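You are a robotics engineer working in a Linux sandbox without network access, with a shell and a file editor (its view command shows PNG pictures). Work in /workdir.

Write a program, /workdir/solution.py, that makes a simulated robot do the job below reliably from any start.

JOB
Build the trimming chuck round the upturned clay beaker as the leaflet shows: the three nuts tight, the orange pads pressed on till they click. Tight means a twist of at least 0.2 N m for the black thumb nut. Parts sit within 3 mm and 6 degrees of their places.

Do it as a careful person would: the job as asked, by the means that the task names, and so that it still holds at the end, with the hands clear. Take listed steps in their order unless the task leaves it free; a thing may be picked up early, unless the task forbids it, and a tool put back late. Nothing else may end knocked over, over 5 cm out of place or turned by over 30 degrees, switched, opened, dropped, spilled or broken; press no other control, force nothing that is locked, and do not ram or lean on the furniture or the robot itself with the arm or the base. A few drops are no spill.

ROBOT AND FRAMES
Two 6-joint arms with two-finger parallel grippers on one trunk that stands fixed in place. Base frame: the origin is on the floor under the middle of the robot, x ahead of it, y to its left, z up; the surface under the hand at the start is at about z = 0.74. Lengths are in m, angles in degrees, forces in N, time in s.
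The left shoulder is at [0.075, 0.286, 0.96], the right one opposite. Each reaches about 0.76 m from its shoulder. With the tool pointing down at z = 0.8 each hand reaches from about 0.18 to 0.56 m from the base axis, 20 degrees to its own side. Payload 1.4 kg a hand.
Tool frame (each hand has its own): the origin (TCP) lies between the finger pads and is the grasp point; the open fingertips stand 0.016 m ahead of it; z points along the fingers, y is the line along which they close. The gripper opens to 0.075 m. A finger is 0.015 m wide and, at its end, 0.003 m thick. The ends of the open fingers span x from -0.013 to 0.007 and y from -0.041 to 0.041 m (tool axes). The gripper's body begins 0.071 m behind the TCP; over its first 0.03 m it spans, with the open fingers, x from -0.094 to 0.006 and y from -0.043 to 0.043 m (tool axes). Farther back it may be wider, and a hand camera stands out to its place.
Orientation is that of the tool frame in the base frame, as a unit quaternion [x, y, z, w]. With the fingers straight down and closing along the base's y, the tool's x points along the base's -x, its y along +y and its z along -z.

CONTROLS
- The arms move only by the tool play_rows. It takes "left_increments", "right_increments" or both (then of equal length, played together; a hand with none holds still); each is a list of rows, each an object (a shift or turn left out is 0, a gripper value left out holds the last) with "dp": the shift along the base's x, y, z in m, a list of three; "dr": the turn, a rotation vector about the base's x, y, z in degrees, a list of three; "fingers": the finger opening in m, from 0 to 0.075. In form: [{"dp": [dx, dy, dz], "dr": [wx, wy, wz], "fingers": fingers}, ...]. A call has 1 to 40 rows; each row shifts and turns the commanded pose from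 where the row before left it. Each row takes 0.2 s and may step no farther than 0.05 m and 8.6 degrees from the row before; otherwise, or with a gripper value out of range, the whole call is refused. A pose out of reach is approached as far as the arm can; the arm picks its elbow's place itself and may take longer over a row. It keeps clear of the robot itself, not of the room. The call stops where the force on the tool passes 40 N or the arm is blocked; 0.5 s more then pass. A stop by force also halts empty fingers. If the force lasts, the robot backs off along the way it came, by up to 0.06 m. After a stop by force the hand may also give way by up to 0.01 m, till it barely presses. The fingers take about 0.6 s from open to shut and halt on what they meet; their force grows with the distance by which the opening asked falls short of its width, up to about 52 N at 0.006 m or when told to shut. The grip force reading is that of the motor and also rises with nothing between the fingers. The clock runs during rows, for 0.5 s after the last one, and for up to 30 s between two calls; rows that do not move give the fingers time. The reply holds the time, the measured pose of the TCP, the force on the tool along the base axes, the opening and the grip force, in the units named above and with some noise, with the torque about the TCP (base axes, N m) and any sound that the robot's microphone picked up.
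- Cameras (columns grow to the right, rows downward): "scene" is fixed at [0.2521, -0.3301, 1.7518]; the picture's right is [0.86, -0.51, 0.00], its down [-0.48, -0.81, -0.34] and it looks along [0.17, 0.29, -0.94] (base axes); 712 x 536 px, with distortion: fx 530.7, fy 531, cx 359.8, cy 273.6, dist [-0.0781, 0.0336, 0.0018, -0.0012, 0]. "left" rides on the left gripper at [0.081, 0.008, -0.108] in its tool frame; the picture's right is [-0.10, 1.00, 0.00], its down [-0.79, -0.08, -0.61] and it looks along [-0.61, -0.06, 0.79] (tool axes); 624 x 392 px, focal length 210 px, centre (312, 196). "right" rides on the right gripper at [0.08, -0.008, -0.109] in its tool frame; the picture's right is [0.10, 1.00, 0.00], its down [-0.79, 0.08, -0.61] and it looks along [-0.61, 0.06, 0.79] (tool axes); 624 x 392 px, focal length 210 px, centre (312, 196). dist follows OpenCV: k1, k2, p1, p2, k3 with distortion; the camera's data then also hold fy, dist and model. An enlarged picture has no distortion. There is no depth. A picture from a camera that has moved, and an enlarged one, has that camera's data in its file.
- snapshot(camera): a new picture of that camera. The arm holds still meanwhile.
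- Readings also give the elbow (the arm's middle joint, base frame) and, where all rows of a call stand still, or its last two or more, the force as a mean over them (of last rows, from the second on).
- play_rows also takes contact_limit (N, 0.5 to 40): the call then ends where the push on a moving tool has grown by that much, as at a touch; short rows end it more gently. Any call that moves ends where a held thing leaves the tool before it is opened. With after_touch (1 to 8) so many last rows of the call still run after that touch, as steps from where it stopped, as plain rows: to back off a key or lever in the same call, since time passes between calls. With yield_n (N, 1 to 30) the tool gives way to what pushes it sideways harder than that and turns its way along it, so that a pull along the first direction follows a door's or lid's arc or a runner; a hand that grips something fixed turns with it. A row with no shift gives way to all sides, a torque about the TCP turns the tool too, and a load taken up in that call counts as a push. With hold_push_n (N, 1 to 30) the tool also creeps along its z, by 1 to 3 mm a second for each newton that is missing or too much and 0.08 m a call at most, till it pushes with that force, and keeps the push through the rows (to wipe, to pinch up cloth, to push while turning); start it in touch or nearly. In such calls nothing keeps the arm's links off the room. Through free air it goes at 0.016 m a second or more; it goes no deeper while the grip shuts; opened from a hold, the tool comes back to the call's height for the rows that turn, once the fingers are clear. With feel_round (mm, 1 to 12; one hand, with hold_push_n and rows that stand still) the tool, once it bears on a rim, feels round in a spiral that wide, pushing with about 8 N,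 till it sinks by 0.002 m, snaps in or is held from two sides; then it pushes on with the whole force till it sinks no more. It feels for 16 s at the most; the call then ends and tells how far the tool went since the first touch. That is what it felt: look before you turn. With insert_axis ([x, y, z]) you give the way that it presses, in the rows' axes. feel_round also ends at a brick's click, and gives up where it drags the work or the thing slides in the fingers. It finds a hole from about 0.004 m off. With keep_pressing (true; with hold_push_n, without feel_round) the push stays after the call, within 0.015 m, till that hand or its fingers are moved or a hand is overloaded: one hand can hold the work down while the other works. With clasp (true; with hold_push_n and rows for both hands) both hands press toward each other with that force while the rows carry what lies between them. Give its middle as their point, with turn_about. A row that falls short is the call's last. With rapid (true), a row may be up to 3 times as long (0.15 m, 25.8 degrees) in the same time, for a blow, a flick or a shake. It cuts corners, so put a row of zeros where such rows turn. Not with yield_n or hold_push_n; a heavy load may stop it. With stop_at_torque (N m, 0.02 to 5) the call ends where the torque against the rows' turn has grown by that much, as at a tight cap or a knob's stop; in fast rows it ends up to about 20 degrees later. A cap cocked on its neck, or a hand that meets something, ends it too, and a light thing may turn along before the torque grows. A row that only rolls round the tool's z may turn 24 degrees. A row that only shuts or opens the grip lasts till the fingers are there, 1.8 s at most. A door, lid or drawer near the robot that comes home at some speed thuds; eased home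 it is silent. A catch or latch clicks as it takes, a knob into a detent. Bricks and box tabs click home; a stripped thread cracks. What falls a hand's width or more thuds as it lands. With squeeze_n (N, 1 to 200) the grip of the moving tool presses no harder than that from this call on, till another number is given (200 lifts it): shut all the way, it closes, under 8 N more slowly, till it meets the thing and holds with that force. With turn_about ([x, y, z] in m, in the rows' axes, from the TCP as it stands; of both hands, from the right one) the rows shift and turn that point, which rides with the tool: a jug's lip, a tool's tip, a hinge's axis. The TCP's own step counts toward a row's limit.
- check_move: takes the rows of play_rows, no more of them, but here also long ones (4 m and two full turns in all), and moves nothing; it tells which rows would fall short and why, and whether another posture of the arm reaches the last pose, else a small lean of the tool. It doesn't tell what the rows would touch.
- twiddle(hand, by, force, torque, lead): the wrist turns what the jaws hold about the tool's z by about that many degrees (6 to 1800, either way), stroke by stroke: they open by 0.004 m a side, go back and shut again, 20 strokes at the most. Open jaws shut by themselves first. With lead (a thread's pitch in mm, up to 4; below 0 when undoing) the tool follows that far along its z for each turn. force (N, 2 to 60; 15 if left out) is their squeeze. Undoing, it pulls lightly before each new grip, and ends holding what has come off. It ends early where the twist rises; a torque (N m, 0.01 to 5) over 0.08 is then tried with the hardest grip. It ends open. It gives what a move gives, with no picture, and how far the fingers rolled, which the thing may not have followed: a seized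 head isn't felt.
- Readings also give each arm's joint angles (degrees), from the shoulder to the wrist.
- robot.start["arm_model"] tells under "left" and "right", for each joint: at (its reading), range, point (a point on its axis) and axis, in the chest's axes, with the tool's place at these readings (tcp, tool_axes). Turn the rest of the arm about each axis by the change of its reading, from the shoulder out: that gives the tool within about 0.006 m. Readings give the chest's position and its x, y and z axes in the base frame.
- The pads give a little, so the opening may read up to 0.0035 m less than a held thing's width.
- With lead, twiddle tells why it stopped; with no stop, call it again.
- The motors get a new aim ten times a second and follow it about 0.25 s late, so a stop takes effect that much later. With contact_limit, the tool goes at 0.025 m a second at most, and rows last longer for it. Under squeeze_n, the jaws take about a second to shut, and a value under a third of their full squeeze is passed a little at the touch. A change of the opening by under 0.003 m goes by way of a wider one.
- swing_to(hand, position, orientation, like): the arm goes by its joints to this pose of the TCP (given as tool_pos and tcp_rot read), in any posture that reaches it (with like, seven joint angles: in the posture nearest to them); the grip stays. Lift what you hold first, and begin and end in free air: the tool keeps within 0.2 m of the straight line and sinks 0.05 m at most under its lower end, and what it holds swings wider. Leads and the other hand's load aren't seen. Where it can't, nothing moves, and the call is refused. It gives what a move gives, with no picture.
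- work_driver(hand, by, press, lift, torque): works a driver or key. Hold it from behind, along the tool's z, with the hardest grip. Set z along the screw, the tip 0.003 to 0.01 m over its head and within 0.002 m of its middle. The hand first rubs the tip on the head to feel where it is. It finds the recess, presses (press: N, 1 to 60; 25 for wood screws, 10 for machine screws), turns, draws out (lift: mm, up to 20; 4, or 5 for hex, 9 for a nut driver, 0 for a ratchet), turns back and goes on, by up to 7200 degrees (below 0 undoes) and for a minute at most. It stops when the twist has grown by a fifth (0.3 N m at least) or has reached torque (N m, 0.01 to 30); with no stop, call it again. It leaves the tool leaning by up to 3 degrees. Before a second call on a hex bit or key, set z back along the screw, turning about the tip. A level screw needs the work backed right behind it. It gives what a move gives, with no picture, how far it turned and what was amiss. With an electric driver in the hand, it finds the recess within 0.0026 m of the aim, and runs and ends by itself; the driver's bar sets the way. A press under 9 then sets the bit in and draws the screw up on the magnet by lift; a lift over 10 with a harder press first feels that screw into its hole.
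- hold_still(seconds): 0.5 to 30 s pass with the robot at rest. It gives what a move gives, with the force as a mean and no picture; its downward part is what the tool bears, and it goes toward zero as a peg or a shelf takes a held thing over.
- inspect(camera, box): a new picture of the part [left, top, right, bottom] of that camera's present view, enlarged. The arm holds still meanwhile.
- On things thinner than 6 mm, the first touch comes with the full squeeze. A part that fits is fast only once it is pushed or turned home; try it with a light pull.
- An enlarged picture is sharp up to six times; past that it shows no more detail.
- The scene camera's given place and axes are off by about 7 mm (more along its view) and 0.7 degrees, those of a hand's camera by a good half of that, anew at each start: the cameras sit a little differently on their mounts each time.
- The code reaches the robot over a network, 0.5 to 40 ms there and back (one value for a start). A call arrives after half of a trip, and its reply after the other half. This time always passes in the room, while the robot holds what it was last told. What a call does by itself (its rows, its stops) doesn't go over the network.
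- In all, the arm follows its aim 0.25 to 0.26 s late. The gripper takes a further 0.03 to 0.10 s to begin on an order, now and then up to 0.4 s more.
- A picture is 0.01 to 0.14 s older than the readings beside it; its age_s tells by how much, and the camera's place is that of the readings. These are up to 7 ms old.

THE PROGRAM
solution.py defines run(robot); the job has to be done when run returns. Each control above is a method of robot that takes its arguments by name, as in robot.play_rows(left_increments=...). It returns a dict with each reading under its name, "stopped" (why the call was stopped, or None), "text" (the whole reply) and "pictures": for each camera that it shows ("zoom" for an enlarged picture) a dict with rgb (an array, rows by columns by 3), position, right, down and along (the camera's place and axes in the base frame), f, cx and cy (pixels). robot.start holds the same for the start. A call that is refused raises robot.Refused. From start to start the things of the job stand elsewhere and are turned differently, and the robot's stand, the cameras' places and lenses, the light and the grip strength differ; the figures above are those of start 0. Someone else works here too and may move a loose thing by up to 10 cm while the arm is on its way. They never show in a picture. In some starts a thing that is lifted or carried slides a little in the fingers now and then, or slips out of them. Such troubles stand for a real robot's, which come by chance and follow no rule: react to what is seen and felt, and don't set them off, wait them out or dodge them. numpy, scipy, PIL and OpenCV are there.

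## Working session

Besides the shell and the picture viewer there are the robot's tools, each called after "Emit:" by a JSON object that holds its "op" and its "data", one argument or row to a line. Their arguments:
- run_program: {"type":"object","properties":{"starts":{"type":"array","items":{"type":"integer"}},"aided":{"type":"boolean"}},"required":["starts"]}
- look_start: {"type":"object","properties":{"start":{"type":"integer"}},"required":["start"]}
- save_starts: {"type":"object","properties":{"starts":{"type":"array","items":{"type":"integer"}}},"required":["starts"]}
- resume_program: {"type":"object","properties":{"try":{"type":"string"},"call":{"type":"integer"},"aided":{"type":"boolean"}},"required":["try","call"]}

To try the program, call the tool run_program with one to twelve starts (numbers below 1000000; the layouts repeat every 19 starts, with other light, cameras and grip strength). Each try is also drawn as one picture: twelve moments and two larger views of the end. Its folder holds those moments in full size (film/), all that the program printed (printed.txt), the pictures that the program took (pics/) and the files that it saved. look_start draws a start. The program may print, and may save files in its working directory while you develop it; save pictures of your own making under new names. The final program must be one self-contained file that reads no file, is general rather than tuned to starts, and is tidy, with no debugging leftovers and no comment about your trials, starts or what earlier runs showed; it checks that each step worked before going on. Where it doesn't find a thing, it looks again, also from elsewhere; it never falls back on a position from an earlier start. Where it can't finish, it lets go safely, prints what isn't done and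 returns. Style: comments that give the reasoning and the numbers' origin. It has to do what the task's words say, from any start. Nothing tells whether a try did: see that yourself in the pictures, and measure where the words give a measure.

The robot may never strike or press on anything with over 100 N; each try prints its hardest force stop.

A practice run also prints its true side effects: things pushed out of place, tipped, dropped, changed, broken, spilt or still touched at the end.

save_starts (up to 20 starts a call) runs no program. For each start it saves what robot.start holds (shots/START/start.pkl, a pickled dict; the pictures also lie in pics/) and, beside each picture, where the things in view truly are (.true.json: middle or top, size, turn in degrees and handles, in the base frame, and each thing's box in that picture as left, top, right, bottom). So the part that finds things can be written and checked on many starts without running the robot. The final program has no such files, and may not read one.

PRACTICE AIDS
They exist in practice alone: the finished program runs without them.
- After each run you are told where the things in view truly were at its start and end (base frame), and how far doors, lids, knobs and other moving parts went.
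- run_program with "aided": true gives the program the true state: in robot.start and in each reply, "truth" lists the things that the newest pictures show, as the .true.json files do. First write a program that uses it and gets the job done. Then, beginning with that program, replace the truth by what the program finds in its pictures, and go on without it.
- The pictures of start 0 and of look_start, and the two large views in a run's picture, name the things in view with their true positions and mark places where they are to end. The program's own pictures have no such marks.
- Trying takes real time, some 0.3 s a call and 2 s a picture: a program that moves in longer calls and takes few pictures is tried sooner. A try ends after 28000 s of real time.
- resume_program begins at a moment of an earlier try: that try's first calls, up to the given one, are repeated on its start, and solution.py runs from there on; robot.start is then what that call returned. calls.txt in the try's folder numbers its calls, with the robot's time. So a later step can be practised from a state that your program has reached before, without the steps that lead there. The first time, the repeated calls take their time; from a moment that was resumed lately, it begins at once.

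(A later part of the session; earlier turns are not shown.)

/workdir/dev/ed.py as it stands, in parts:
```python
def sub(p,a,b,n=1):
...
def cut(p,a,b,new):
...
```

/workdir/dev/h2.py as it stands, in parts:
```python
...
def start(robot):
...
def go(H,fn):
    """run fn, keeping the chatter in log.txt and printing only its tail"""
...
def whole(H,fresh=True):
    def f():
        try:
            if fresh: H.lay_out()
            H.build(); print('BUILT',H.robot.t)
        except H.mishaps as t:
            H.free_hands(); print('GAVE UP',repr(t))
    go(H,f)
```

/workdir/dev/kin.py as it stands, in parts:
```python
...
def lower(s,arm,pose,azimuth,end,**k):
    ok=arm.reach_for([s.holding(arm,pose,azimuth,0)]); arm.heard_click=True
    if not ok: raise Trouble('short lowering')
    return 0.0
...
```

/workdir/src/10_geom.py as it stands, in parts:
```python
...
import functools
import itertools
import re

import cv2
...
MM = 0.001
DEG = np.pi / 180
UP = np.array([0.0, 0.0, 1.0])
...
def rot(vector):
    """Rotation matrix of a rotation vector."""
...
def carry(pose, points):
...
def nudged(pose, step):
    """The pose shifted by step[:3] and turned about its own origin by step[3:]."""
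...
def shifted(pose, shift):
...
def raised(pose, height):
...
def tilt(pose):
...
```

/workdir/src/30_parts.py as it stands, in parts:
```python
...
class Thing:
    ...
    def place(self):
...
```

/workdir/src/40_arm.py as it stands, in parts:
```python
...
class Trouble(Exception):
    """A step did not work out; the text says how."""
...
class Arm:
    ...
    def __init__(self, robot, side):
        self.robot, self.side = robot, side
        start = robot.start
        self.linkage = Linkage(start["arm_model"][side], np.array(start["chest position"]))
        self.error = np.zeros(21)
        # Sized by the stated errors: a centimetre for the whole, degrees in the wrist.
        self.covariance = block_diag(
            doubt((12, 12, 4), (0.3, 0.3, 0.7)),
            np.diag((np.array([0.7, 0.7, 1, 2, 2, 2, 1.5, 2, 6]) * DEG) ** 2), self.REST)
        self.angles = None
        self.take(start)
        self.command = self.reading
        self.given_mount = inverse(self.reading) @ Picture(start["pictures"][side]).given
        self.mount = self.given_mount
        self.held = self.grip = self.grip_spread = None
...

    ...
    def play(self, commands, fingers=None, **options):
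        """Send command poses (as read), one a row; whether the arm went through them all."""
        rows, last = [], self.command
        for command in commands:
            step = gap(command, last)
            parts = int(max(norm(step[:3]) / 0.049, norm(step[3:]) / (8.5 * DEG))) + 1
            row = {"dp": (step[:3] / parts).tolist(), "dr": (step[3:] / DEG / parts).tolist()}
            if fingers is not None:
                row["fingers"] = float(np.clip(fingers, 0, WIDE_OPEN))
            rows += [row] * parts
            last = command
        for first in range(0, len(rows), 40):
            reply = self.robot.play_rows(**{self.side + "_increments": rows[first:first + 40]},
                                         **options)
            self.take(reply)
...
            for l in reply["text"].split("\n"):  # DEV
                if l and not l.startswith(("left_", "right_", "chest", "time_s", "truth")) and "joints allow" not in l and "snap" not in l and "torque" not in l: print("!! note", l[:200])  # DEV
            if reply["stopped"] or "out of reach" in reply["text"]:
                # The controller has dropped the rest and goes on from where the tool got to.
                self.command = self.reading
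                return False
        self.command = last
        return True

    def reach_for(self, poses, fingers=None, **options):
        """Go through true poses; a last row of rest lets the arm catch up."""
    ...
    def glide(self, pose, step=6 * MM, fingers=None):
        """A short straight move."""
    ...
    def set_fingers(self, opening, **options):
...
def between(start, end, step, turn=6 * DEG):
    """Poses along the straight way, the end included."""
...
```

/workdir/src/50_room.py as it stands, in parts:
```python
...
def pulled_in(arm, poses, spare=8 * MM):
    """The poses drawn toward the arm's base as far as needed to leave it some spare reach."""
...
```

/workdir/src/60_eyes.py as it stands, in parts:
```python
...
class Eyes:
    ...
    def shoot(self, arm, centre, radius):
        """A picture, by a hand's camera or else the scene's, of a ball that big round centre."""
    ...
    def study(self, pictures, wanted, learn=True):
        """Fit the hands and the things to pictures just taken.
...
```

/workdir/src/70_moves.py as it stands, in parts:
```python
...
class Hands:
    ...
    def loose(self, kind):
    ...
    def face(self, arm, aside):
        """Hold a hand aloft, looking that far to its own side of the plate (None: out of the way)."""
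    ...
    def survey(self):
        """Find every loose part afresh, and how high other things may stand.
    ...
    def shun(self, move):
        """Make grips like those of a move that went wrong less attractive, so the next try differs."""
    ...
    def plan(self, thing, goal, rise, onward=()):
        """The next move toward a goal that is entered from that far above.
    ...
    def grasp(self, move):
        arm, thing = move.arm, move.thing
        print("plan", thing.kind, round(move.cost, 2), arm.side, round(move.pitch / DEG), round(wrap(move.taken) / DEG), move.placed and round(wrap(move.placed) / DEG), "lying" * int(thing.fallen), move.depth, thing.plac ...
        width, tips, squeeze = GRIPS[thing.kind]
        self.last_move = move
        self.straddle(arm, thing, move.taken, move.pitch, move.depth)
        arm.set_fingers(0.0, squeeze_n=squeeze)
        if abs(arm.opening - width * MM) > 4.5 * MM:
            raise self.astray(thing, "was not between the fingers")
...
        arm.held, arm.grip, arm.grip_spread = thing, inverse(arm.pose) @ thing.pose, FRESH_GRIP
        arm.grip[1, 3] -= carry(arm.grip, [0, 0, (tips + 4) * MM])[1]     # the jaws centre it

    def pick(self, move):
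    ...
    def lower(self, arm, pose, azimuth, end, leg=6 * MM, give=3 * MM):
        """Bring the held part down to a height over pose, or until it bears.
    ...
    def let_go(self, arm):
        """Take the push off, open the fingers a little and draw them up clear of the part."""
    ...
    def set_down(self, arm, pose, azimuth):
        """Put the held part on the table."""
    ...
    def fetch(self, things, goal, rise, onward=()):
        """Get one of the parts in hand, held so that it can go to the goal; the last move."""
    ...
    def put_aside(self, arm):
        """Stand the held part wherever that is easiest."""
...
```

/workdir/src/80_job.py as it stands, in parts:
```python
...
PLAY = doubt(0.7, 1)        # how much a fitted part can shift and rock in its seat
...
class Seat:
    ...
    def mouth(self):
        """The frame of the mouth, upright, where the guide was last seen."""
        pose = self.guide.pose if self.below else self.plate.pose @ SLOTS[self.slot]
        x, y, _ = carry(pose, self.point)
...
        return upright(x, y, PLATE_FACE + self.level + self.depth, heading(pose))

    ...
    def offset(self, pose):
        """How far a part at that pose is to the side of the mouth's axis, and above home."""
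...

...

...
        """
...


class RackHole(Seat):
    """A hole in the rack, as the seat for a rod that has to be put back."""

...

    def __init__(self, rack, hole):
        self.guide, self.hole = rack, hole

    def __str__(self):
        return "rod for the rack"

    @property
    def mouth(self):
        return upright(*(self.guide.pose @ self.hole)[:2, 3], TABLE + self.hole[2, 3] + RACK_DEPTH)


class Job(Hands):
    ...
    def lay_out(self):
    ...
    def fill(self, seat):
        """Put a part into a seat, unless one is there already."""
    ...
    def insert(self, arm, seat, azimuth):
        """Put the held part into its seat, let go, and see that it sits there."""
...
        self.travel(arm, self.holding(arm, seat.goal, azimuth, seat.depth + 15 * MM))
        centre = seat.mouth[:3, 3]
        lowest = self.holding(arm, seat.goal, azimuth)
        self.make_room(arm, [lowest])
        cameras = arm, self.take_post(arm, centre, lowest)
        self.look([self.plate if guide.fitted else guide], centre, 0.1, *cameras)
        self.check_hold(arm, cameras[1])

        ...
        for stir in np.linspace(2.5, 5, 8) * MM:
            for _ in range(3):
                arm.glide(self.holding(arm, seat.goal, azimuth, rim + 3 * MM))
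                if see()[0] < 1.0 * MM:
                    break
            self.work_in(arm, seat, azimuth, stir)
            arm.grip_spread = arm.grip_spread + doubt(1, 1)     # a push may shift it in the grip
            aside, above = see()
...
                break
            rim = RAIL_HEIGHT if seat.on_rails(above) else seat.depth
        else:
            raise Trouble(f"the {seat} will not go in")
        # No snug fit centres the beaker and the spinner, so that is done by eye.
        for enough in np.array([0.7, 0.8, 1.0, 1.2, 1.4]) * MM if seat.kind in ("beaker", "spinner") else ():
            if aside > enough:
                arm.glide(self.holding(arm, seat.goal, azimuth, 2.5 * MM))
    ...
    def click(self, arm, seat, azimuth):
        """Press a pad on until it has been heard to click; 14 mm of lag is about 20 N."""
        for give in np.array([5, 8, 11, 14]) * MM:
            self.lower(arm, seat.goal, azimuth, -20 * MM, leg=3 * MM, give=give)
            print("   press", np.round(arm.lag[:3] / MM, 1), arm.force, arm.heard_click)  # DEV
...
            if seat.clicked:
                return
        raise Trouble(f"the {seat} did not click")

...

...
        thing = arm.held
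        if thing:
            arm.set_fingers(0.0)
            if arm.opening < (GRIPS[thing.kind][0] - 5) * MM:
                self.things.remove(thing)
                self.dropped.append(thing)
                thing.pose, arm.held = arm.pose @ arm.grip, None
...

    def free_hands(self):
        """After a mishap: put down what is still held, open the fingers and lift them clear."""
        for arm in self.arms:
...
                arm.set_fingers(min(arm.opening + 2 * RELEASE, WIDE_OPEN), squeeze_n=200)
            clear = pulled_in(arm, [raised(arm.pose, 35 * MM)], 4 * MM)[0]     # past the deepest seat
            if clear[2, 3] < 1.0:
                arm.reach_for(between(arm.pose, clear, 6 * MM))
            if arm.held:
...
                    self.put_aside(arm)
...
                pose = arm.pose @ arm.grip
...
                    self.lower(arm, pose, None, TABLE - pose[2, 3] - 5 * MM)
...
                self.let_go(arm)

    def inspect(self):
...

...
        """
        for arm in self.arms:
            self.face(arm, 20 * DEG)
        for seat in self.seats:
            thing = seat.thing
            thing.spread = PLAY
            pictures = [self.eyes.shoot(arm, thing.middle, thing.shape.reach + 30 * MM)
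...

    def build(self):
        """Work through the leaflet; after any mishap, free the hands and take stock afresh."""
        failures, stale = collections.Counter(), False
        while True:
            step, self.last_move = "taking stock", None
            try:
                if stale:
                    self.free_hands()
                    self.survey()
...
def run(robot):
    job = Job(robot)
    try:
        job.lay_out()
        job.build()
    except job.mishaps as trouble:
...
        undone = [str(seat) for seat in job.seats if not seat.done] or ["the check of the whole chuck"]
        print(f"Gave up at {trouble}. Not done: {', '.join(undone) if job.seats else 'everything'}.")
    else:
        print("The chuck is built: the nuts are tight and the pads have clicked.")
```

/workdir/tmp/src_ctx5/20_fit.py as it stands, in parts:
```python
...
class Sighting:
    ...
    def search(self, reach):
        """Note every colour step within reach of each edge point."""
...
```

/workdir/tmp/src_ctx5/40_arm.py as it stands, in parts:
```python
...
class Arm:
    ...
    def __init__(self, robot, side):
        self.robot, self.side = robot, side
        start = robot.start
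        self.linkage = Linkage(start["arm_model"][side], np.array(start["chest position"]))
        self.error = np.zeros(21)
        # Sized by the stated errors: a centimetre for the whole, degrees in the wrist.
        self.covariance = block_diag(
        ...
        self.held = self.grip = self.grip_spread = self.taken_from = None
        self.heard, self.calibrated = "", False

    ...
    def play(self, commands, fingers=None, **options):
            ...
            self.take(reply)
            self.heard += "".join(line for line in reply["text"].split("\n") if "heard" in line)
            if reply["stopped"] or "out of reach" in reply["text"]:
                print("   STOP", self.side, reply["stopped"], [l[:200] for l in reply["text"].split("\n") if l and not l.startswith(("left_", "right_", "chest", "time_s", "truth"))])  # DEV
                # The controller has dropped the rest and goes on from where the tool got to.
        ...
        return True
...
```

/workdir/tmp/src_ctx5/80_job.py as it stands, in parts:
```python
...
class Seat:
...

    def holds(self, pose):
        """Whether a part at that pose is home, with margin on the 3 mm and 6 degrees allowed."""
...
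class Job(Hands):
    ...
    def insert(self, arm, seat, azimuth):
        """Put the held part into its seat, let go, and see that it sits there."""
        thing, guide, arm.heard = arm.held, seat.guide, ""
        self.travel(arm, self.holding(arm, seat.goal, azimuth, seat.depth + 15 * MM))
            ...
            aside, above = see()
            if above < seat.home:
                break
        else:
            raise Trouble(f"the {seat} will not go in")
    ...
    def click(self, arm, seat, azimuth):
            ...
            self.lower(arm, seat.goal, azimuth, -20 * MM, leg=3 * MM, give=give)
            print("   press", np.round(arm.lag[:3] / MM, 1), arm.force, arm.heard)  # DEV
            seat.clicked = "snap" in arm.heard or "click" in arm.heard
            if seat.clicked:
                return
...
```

```bash
cd /workdir && python - <<'E'
import sys; sys.path.insert(0,'dev')
from ed import *
sub('src/80_job.py','''        x, y, _ = carry(pose, self.point)
''','''        x, y, _ = carry(pose, self.point)
        if self.kind == "spinner":  # midway, it is true both to the beaker and to the plate
            x, y = (np.array([x, y]) + self.plate.place[:2]) / 2
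''')
cut('src/80_job.py','''    def holds(self, pose):''','''class RackHole''','''    def holds(self, pose, doubtful=0.0):
        """Whether a part at that pose, give or take what is doubtful of it, is home.

        The limits leave some margin on the 3 mm and 6 degrees that are allowed. A pad that has
        clicked can only be where its rod is, and would take the rod along if it were lifted.
        """
        aside, above = np.array(self.offset(pose)) - max(doubtful, 6 * MM * self.clicked)
        true = tilt(pose) < (10 if doubtful or self.clicked else 4.5) * DEG
        return true and aside < (1.6 if self.kind == "spinner" else 2.8) * MM and above < self.home


''')
sub('src/80_job.py','''            if above < seat.home:
                break
            rim''','''            if above < seat.home or arm.heard_click:
                break
            rim''')
sub('src/80_job.py','''            seat.clicked = "snap" in arm.heard or "click" in arm.heard
''','''            seat.clicked = arm.heard_click
''')
sub('src/80_job.py','''thing, guide, arm.heard = arm.held, seat.guide, ""''','''thing, guide, arm.heard_click = arm.held, seat.guide, False''')
sub('src/80_job.py','arm.force, arm.heard)  # DEV','arm.force, arm.heard_click)  # DEV')
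sub('src/80_job.py','''            if above < seat.home or arm.heard_click:''','''            if above < seat.home or (seat.kind == "pad" and arm.heard_click):''')
sub('src/70_moves.py','''arm.heard, thing.watched = "", False''','''arm.heard_click = thing.watched = False''')
sub('src/40_arm.py','''self.heard, self.calibrated = "", False''','''self.heard_click = self.calibrated = False''')
sub('src/40_arm.py','''            self.heard += "".join(line for line in reply["text"].split("\\n") if "heard" in line)
''','''            self.heard_click |= bool(re.search("heard.*(snap|click)", reply["text"]))
''')
sub('src/10_geom.py','import itertools\n','import itertools\nimport re\n')
sub('dev/kin.py',"arm.heard='snap'","arm.heard_click=True")
sub('src/80_job.py','''kind, guide, depth, home = "rod", None, RACK_DEPTH, 8 * MM''','''kind, guide, depth, home, clicked = "rod", None, RACK_DEPTH, 8 * MM, False''')
cut('src/80_job.py','''    def free_hands(self):''','''    def build(self):''','''    def still_holds(self, arm):
        """Feel whether the part is still between the fingers; if not, note where it fell."""
        thing = arm.held
        if thing:
            arm.set_fingers(0.0)
            if arm.opening < (GRIPS[thing.kind][0] - 5) * MM:
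                self.things.remove(thing)
                self.dropped.append(thing)
                thing.pose, arm.held = arm.pose @ arm.grip, None
        return arm.held is not None

    def free_hands(self):
        """After a mishap: put down what is still held, open the fingers and lift them clear."""
        for arm in self.arms:
            if not self.still_holds(arm):
                arm.set_fingers(min(arm.opening + 2 * RELEASE, WIDE_OPEN), squeeze_n=200)
            clear = pulled_in(arm, [raised(arm.pose, 35 * MM)], 4 * MM)[0]     # past the deepest seat
            if clear[2, 3] < 1.0:
                arm.reach_for(between(arm.pose, clear, 6 * MM))
            if arm.held:
                with contextlib.suppress(Trouble):
                    self.put_aside(arm)
            if self.still_holds(arm):   # there is no better place for it than straight down
                pose = arm.pose @ arm.grip
                with contextlib.suppress(Trouble):
                    self.lower(arm, pose, None, TABLE - pose[2, 3] - 5 * MM)
                self.dropped.append(arm.held)
                self.let_go(arm)

    def inspect(self):
        """With the hands clear, see that every part that shows is still in its place.

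        From up here the cameras are good to some 3 mm only, so this is no measure of the fit
        (that was taken from close by) but tells if anything has been knocked since.
        """
        for arm in self.arms:
            self.face(arm, 20 * DEG)
        for seat in self.seats:
            thing = seat.thing
            thing.spread = PLAY
            pictures = [self.eyes.shoot(arm, thing.middle, thing.shape.reach + 30 * MM)
                        for arm in (*self.arms, None)]
            share = self.eyes.study(pictures, [thing])[thing]
            print("   inspect", seat, share, np.round(np.array(seat.offset(thing.pose)) / MM, 1), round(tilt(thing.pose) / DEG, 1))  # DEV
            if share is not None and (share < GONE or not seat.holds(thing.pose, 3 * MM)):
                if seat.kind == "spinner":  # nothing rests on it, so it can be put on again
                    seat.thing, seat.done, thing.fitted = None, False, False
                raise Trouble(f"the {seat} has not stayed in its place")

''')
sub('src/80_job.py','''        job.stand_down()
''','''        with contextlib.suppress(*job.mishaps):
            job.free_hands()
            for arm in job.arms:
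                job.face(arm, None)
''')
sub('dev/h2.py',"H.stand_down(); print","H.free_hands(); print")
E
cat > solution.py <<'E'
import sys; sys.path.insert(0,'/workdir/dev')
from h2 import *
def run(robot):
    H=start(robot)
    def drop(kind,goal):
        t=H.loose(kind)[0]; m=H.plan(t,goal,30*MM); H.pick(m); a=m.arm
        rng=np.random.default_rng(int(abs(t.place[0])*1e5)); way=rot(UP*rng.uniform(0,6.3))[:,0]
        a.glide(pulled_in(a,[shifted(a.pose,UP*20*MM+way*20*MM)])[0])
        a.play([nudged(a.command,np.r_[way*k*25*MM,0,0,0]) for k in (1,2,3)],0.05)
        print('DROPPED',kind)
    def retry(fn):
        for k in range(3):
            try:
                H.free_hands(); H.survey(); fn(); return print('!! RECOVERED after',k)
            except Trouble as e:
                print('!!',e)
                if H.last_move: H.shun(H.last_move)
    def f():
        H.lay_out()
        seat=[s for s in H.seats if s.kind=='pin'][0]
        drop('pin',seat.goal); retry(lambda: H.fill(seat))
        hole=H.loose('rod')[0].pose
        drop('rod',hole)
        def back():
            t=[t for t in H.loose('rod') if t.fallen or t.place[2]>TABLE+.01 or t.place[2]<TABLE+.002]
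            if not t: return print('!! no rod out of the rack',len(H.loose('rod')))
            m=H.fetch(t[:1],hole,35*MM); H.set_down(m.arm,hole,m.placed)
        retry(back)
    go(H,f)
E
python -c "import solution"
```

```text
(no output)
```

Emit:
{"op": "run_program", "data": {
  "starts": [28,30,33,35]
}}

```text
start 28: the program ran to its end; ended at 415 s after 1861 calls; force stops 0; side effects: none; picture: runs/033_start28/film.png
truly, at the start (base frame, m): chuck plate middle [0.503, -0.166, 0.77], turned -96.0 degrees; centre pin middle [0.552, -0.322, 0.763], turned 54.0 degrees; centring cone middle [0.663, -0.379, 0.752], turned -72.0 degrees; leather-hard beaker middle [0.539, -0.474, 0.792], turned 75.0 degrees; trimming spinner middle [0.523, -0.561, 0.749], turned 105.0 degrees; chuck slider middle [0.407, 0.072, 0.751], turned -10.0 degrees; chuck rod middle [0.4, -0.383, 0.781], turned -106.0 degrees; chuck slider middle [0.325, -0.194, 0.751], turned -106.0 degrees; chuck rod middle [0.388, -0.425, 0.781], turned -106.0 degrees; chuck slider middle [0.53, 0.097, 0.751], turned 152.0 degrees; chuck rod middle [0.376, -0.467, 0.781], turned -106.0 degrees; black thumb nut middle [0.397, 0.139, 0.747], turned 90.0 degrees; chuck pad middle [0.617, 0.004, 0.749], turned 93.0 degrees; black thumb nut middle [0.389, 0.207, 0.747], turned -62.0 degrees; chuck pad middle [0.671, -0.151, 0.749], turned -96.0 degrees; black thumb nut middle [0.701, 0.077, 0.747], turned 128.0 degrees
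truly, at the end (base frame, m): chuck plate middle [0.503, -0.166, 0.77], turned -96.0 degrees; centre pin middle [0.514, -0.28, 0.746], turned 138.0 degrees; centring cone middle [0.663, -0.379, 0.752], turned -72.0 degrees; leather-hard beaker middle [0.539, -0.474, 0.792], turned 75.0 degrees; trimming spinner middle [0.523, -0.561, 0.749], turned 105.0 degrees; chuck slider middle [0.407, 0.072, 0.751], turned -10.0 degrees; chuck rod middle [0.404, -0.384, 0.781], turned -105.0 degrees; chuck slider middle [0.325, -0.194, 0.751], turned -106.0 degrees; chuck rod middle [0.393, -0.427, 0.781], turned -118.0 degrees; chuck slider middle [0.53, 0.097, 0.751], turned 152.0 degrees; chuck rod middle [0.381, -0.469, 0.781], turned -105.0 degrees; black thumb nut middle [0.397, 0.139, 0.747], turned 90.0 degrees; chuck pad middle [0.617, 0.004, 0.749], turned 93.0 degrees; black thumb nut middle [0.389, 0.207, 0.747], turned -62.0 degrees; chuck pad middle [0.671, -0.151, 0.749], turned -96.0 degrees; black thumb nut middle [0.701, 0.077, 0.747], turned 128.0 degrees
!! note stopped in row 10 (right hand): the held thing left the tool; the commanded pose is now the measured one
!! the right arm was stopped on its way
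!! the pin cannot be brought to its place
!! the pin cannot be brought to its place
!! RECOVERED after 0
   final rod for the rack [2.  1.9] 0.3
!! RECOVERED after 0

start 30: the program ran to its end; ended at 439 s after 1784 calls; force stops 0; side effects: none; picture: runs/033_start30/film.png
truly, at the start (base frame, m): chuck plate middle [0.529, -0.159, 0.77], turned -93.0 degrees; centre pin middle [0.391, -0.333, 0.763], turned -113.0 degrees; centring cone middle [0.325, -0.485, 0.752], turned -57.0 degrees; leather-hard beaker middle [0.585, -0.535, 0.792], turned -40.0 degrees; trimming spinner middle [0.301, -0.268, 0.749], turned -81.0 degrees; chuck slider middle [0.307, -0.128, 0.751], turned -133.0 degrees; chuck rod middle [0.455, -0.384, 0.781], turned -99.0 degrees; chuck slider middle [0.51, 0.097, 0.751], turned 101.0 degrees; chuck rod middle [0.447, -0.428, 0.781], turned -99.0 degrees; chuck slider middle [0.298, 0.047, 0.751], turned 157.0 degrees; chuck rod middle [0.44, -0.471, 0.781], turned -99.0 degrees; black thumb nut middle [0.308, -0.046, 0.747], turned 174.0 degrees; chuck pad middle [0.54, 0.171, 0.749], turned 88.0 degrees; black thumb nut middle [0.475, 0.007, 0.747], turned 40.0 degrees; chuck pad middle [0.606, 0.1, 0.749], turned -87.0 degrees; black thumb nut middle [0.377, 0.015, 0.747], turned 153.0 degrees
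truly, at the end (base frame, m): chuck plate middle [0.529, -0.159, 0.77], turned -93.0 degrees; centre pin middle [0.347, 0.123, 0.746], turned -97.0 degrees; centring cone middle [0.325, -0.485, 0.752], turned -57.0 degrees; leather-hard beaker middle [0.585, -0.535, 0.792], turned -40.0 degrees; trimming spinner middle [0.301, -0.268, 0.749], turned -81.0 degrees; chuck slider middle [0.307, -0.128, 0.751], turned -133.0 degrees; chuck rod middle [0.454, -0.386, 0.781], turned -21.0 degrees; chuck slider middle [0.51, 0.097, 0.751], turned 101.0 degrees; chuck rod middle [0.447, -0.429, 0.781], turned -100.0 degrees; chuck slider middle [0.298, 0.047, 0.751], turned 157.0 degrees; chuck rod middle [0.44, -0.472, 0.781], turned -100.0 degrees; black thumb nut middle [0.308, -0.046, 0.747], turned 174.0 degrees; chuck pad middle [0.54, 0.171, 0.749], turned 88.0 degrees; black thumb nut middle [0.475, 0.007, 0.747], turned 40.0 degrees; chuck pad middle [0.606, 0.1, 0.749], turned -87.0 degrees; black thumb nut middle [0.377, 0.015, 0.747], turned 153.0 degrees
!! the pin cannot be brought to its place
!! the pin is not where it should be
!! the pin is not where it should be
!! the rod for the rack does not sit right
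!! no rod out of the rack 3
!! RECOVERED after 1
!! no rod out of the rack 3
!! RECOVERED after 1

start 33: the program ran to its end; ended at 700 s after 4043 calls; force stops 0; side effects: none; picture: runs/033_start33/film.png
truly, at the start (base frame, m): chuck plate middle [0.536, -0.113, 0.77], turned -91.0 degrees; centre pin middle [0.583, -0.259, 0.763], turned -143.0 degrees; centring cone middle [0.52, -0.307, 0.752], turned -90.0 degrees; leather-hard beaker middle [0.538, -0.414, 0.792], turned 78.0 degrees; trimming spinner middle [0.651, -0.277, 0.749], turned 141.0 degrees; chuck slider middle [0.488, 0.155, 0.751], turned -178.0 degrees; chuck rod middle [0.372, -0.25, 0.781], turned -89.0 degrees; chuck slider middle [0.416, 0.034, 0.751], turned -1.0 degrees; chuck rod middle [0.373, -0.294, 0.781], turned -89.0 degrees; chuck slider middle [0.278, 0.073, 0.751], turned -170.0 degrees; chuck rod middle [0.374, -0.338, 0.781], turned -89.0 degrees; black thumb nut middle [0.358, -0.071, 0.747], turned -64.0 degrees; chuck pad middle [0.71, 0.151, 0.749], turned 109.0 degrees; black thumb nut middle [0.673, 0.039, 0.747], turned -155.0 degrees; chuck pad middle [0.489, 0.071, 0.749], turned -105.0 degrees; black thumb nut middle [0.341, 0.161, 0.747], turned -114.0 degrees
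truly, at the end (base frame, m): chuck plate middle [0.536, -0.113, 0.77], turned -91.0 degrees; centre pin middle [0.623, -0.255, 0.746], turned -78.0 degrees; centring cone middle [0.52, -0.307, 0.752], turned -90.0 degrees; leather-hard beaker middle [0.538, -0.414, 0.792], turned 78.0 degrees; trimming spinner middle [0.651, -0.277, 0.749], turned 141.0 degrees; chuck slider middle [0.488, 0.155, 0.751], turned -178.0 degrees; chuck rod middle [0.372, -0.25, 0.781], turned -89.0 degrees; chuck slider middle [0.416, 0.034, 0.751], turned -1.0 degrees; chuck rod middle [0.393, -0.296, 0.8], turned -89.0 degrees; chuck slider middle [0.278, 0.073, 0.751], turned -170.0 degrees; chuck rod middle [0.374, -0.338, 0.781], turned -89.0 degrees; black thumb nut middle [0.358, -0.071, 0.747], turned -64.0 degrees; chuck pad middle [0.71, 0.151, 0.749], turned 109.0 degrees; black thumb nut middle [0.673, 0.039, 0.747], turned -155.0 degrees; chuck pad middle [0.489, 0.071, 0.749], turned -105.0 degrees; black thumb nut middle [0.341, 0.161, 0.747], turned -114.0 degrees
!! note right hand out of reach, approached as far as the arm can: row 1 (row 1: the arm can't take that pose from this posture; short by 0.017 m and 0.0 degrees)
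!! the pin cannot be brought to its place
!! the pin cannot be brought to its place
!! the pin cannot be brought to its place
!! the rod is not where it should be
!! the rod is not where it should be
!! the rod is not where it should be
[4043] look {'rod': 0.39} rd[0. 0. 0. 0. 0. 0.] rodd[0. 0. 0. 0. 0. 0.]
!! the rod is not where it should be

start 35: the program ran to its end; ended at 216 s after 673 calls; force stops 0; side effects: none; picture: runs/033_start35/film.png
truly, at the start (base frame, m): chuck plate middle [0.585, -0.265, 0.77], turned 88.0 degrees; centre pin middle [0.442, -0.193, 0.763], turned -85.0 degrees; centring cone middle [0.323, -0.542, 0.752], turned 165.0 degrees; leather-hard beaker middle [0.567, -0.494, 0.792], turned 92.0 degrees; trimming spinner middle [0.325, -0.444, 0.749], turned 172.0 degrees; chuck slider middle [0.517, 0.017, 0.751], turned -107.0 degrees; chuck rod middle [0.425, -0.418, 0.781], turned -90.0 degrees; chuck slider middle [0.45, -0.075, 0.751], turned 130.0 degrees; chuck rod middle [0.425, -0.462, 0.781], turned -90.0 degrees; chuck slider middle [0.234, -0.024, 0.751], turned -30.0 degrees; chuck rod middle [0.425, -0.506, 0.781], turned -90.0 degrees; black thumb nut middle [0.365, -0.28, 0.747], turned -106.0 degrees; chuck pad middle [0.637, 0.057, 0.749], turned -95.0 degrees; black thumb nut middle [0.371, 0.151, 0.747], turned 145.0 degrees; chuck pad middle [0.346, -0.142, 0.749], turned -140.0 degrees; black thumb nut middle [0.443, 0.008, 0.747], turned 91.0 degrees
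truly, at the end (base frame, m): chuck plate middle [0.585, -0.265, 0.77], turned 88.0 degrees; centre pin middle [0.585, -0.265, 0.785], turned 38.0 degrees; centring cone middle [0.323, -0.542, 0.752], turned 165.0 degrees; leather-hard beaker middle [0.567, -0.494, 0.792], turned 92.0 degrees; trimming spinner middle [0.325, -0.444, 0.749], turned 172.0 degrees; chuck slider middle [0.517, 0.017, 0.751], turned -107.0 degrees; chuck rod middle [0.43, -0.399, 0.8], turned -90.0 degrees; chuck slider middle [0.45, -0.075, 0.751], turned 130.0 degrees; chuck rod middle [0.425, -0.462, 0.781], turned -90.0 degrees; chuck slider middle [0.234, -0.024, 0.751], turned -30.0 degrees; chuck rod middle [0.425, -0.506, 0.781], turned -90.0 degrees; black thumb nut middle [0.365, -0.28, 0.747], turned -106.0 degrees; chuck pad middle [0.637, 0.057, 0.749], turned -95.0 degrees; black thumb nut middle [0.371, 0.151, 0.747], turned 145.0 degrees; chuck pad middle [0.346, -0.142, 0.749], turned -140.0 degrees; black thumb nut middle [0.443, 0.008, 0.747], turned 91.0 degrees
!! RECOVERED after 0
!! no rod out of the rack 3
!! RECOVERED after 0
!! no rod out of the rack 3
!! RECOVERED after 0
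```

```bash
cd /workdir; ls; wc -l src/*.py
```

```text
dev
pics
runs
shots
solution.py
src
start0
tmp
   213 src/10_geom.py
   217 src/20_fit.py
   200 src/30_parts.py
   236 src/40_arm.py
   230 src/50_room.py
   148 src/60_eyes.py
   235 src/65_survey.py
   546 src/70_moves.py
   411 src/80_job.py
  2436 total
```

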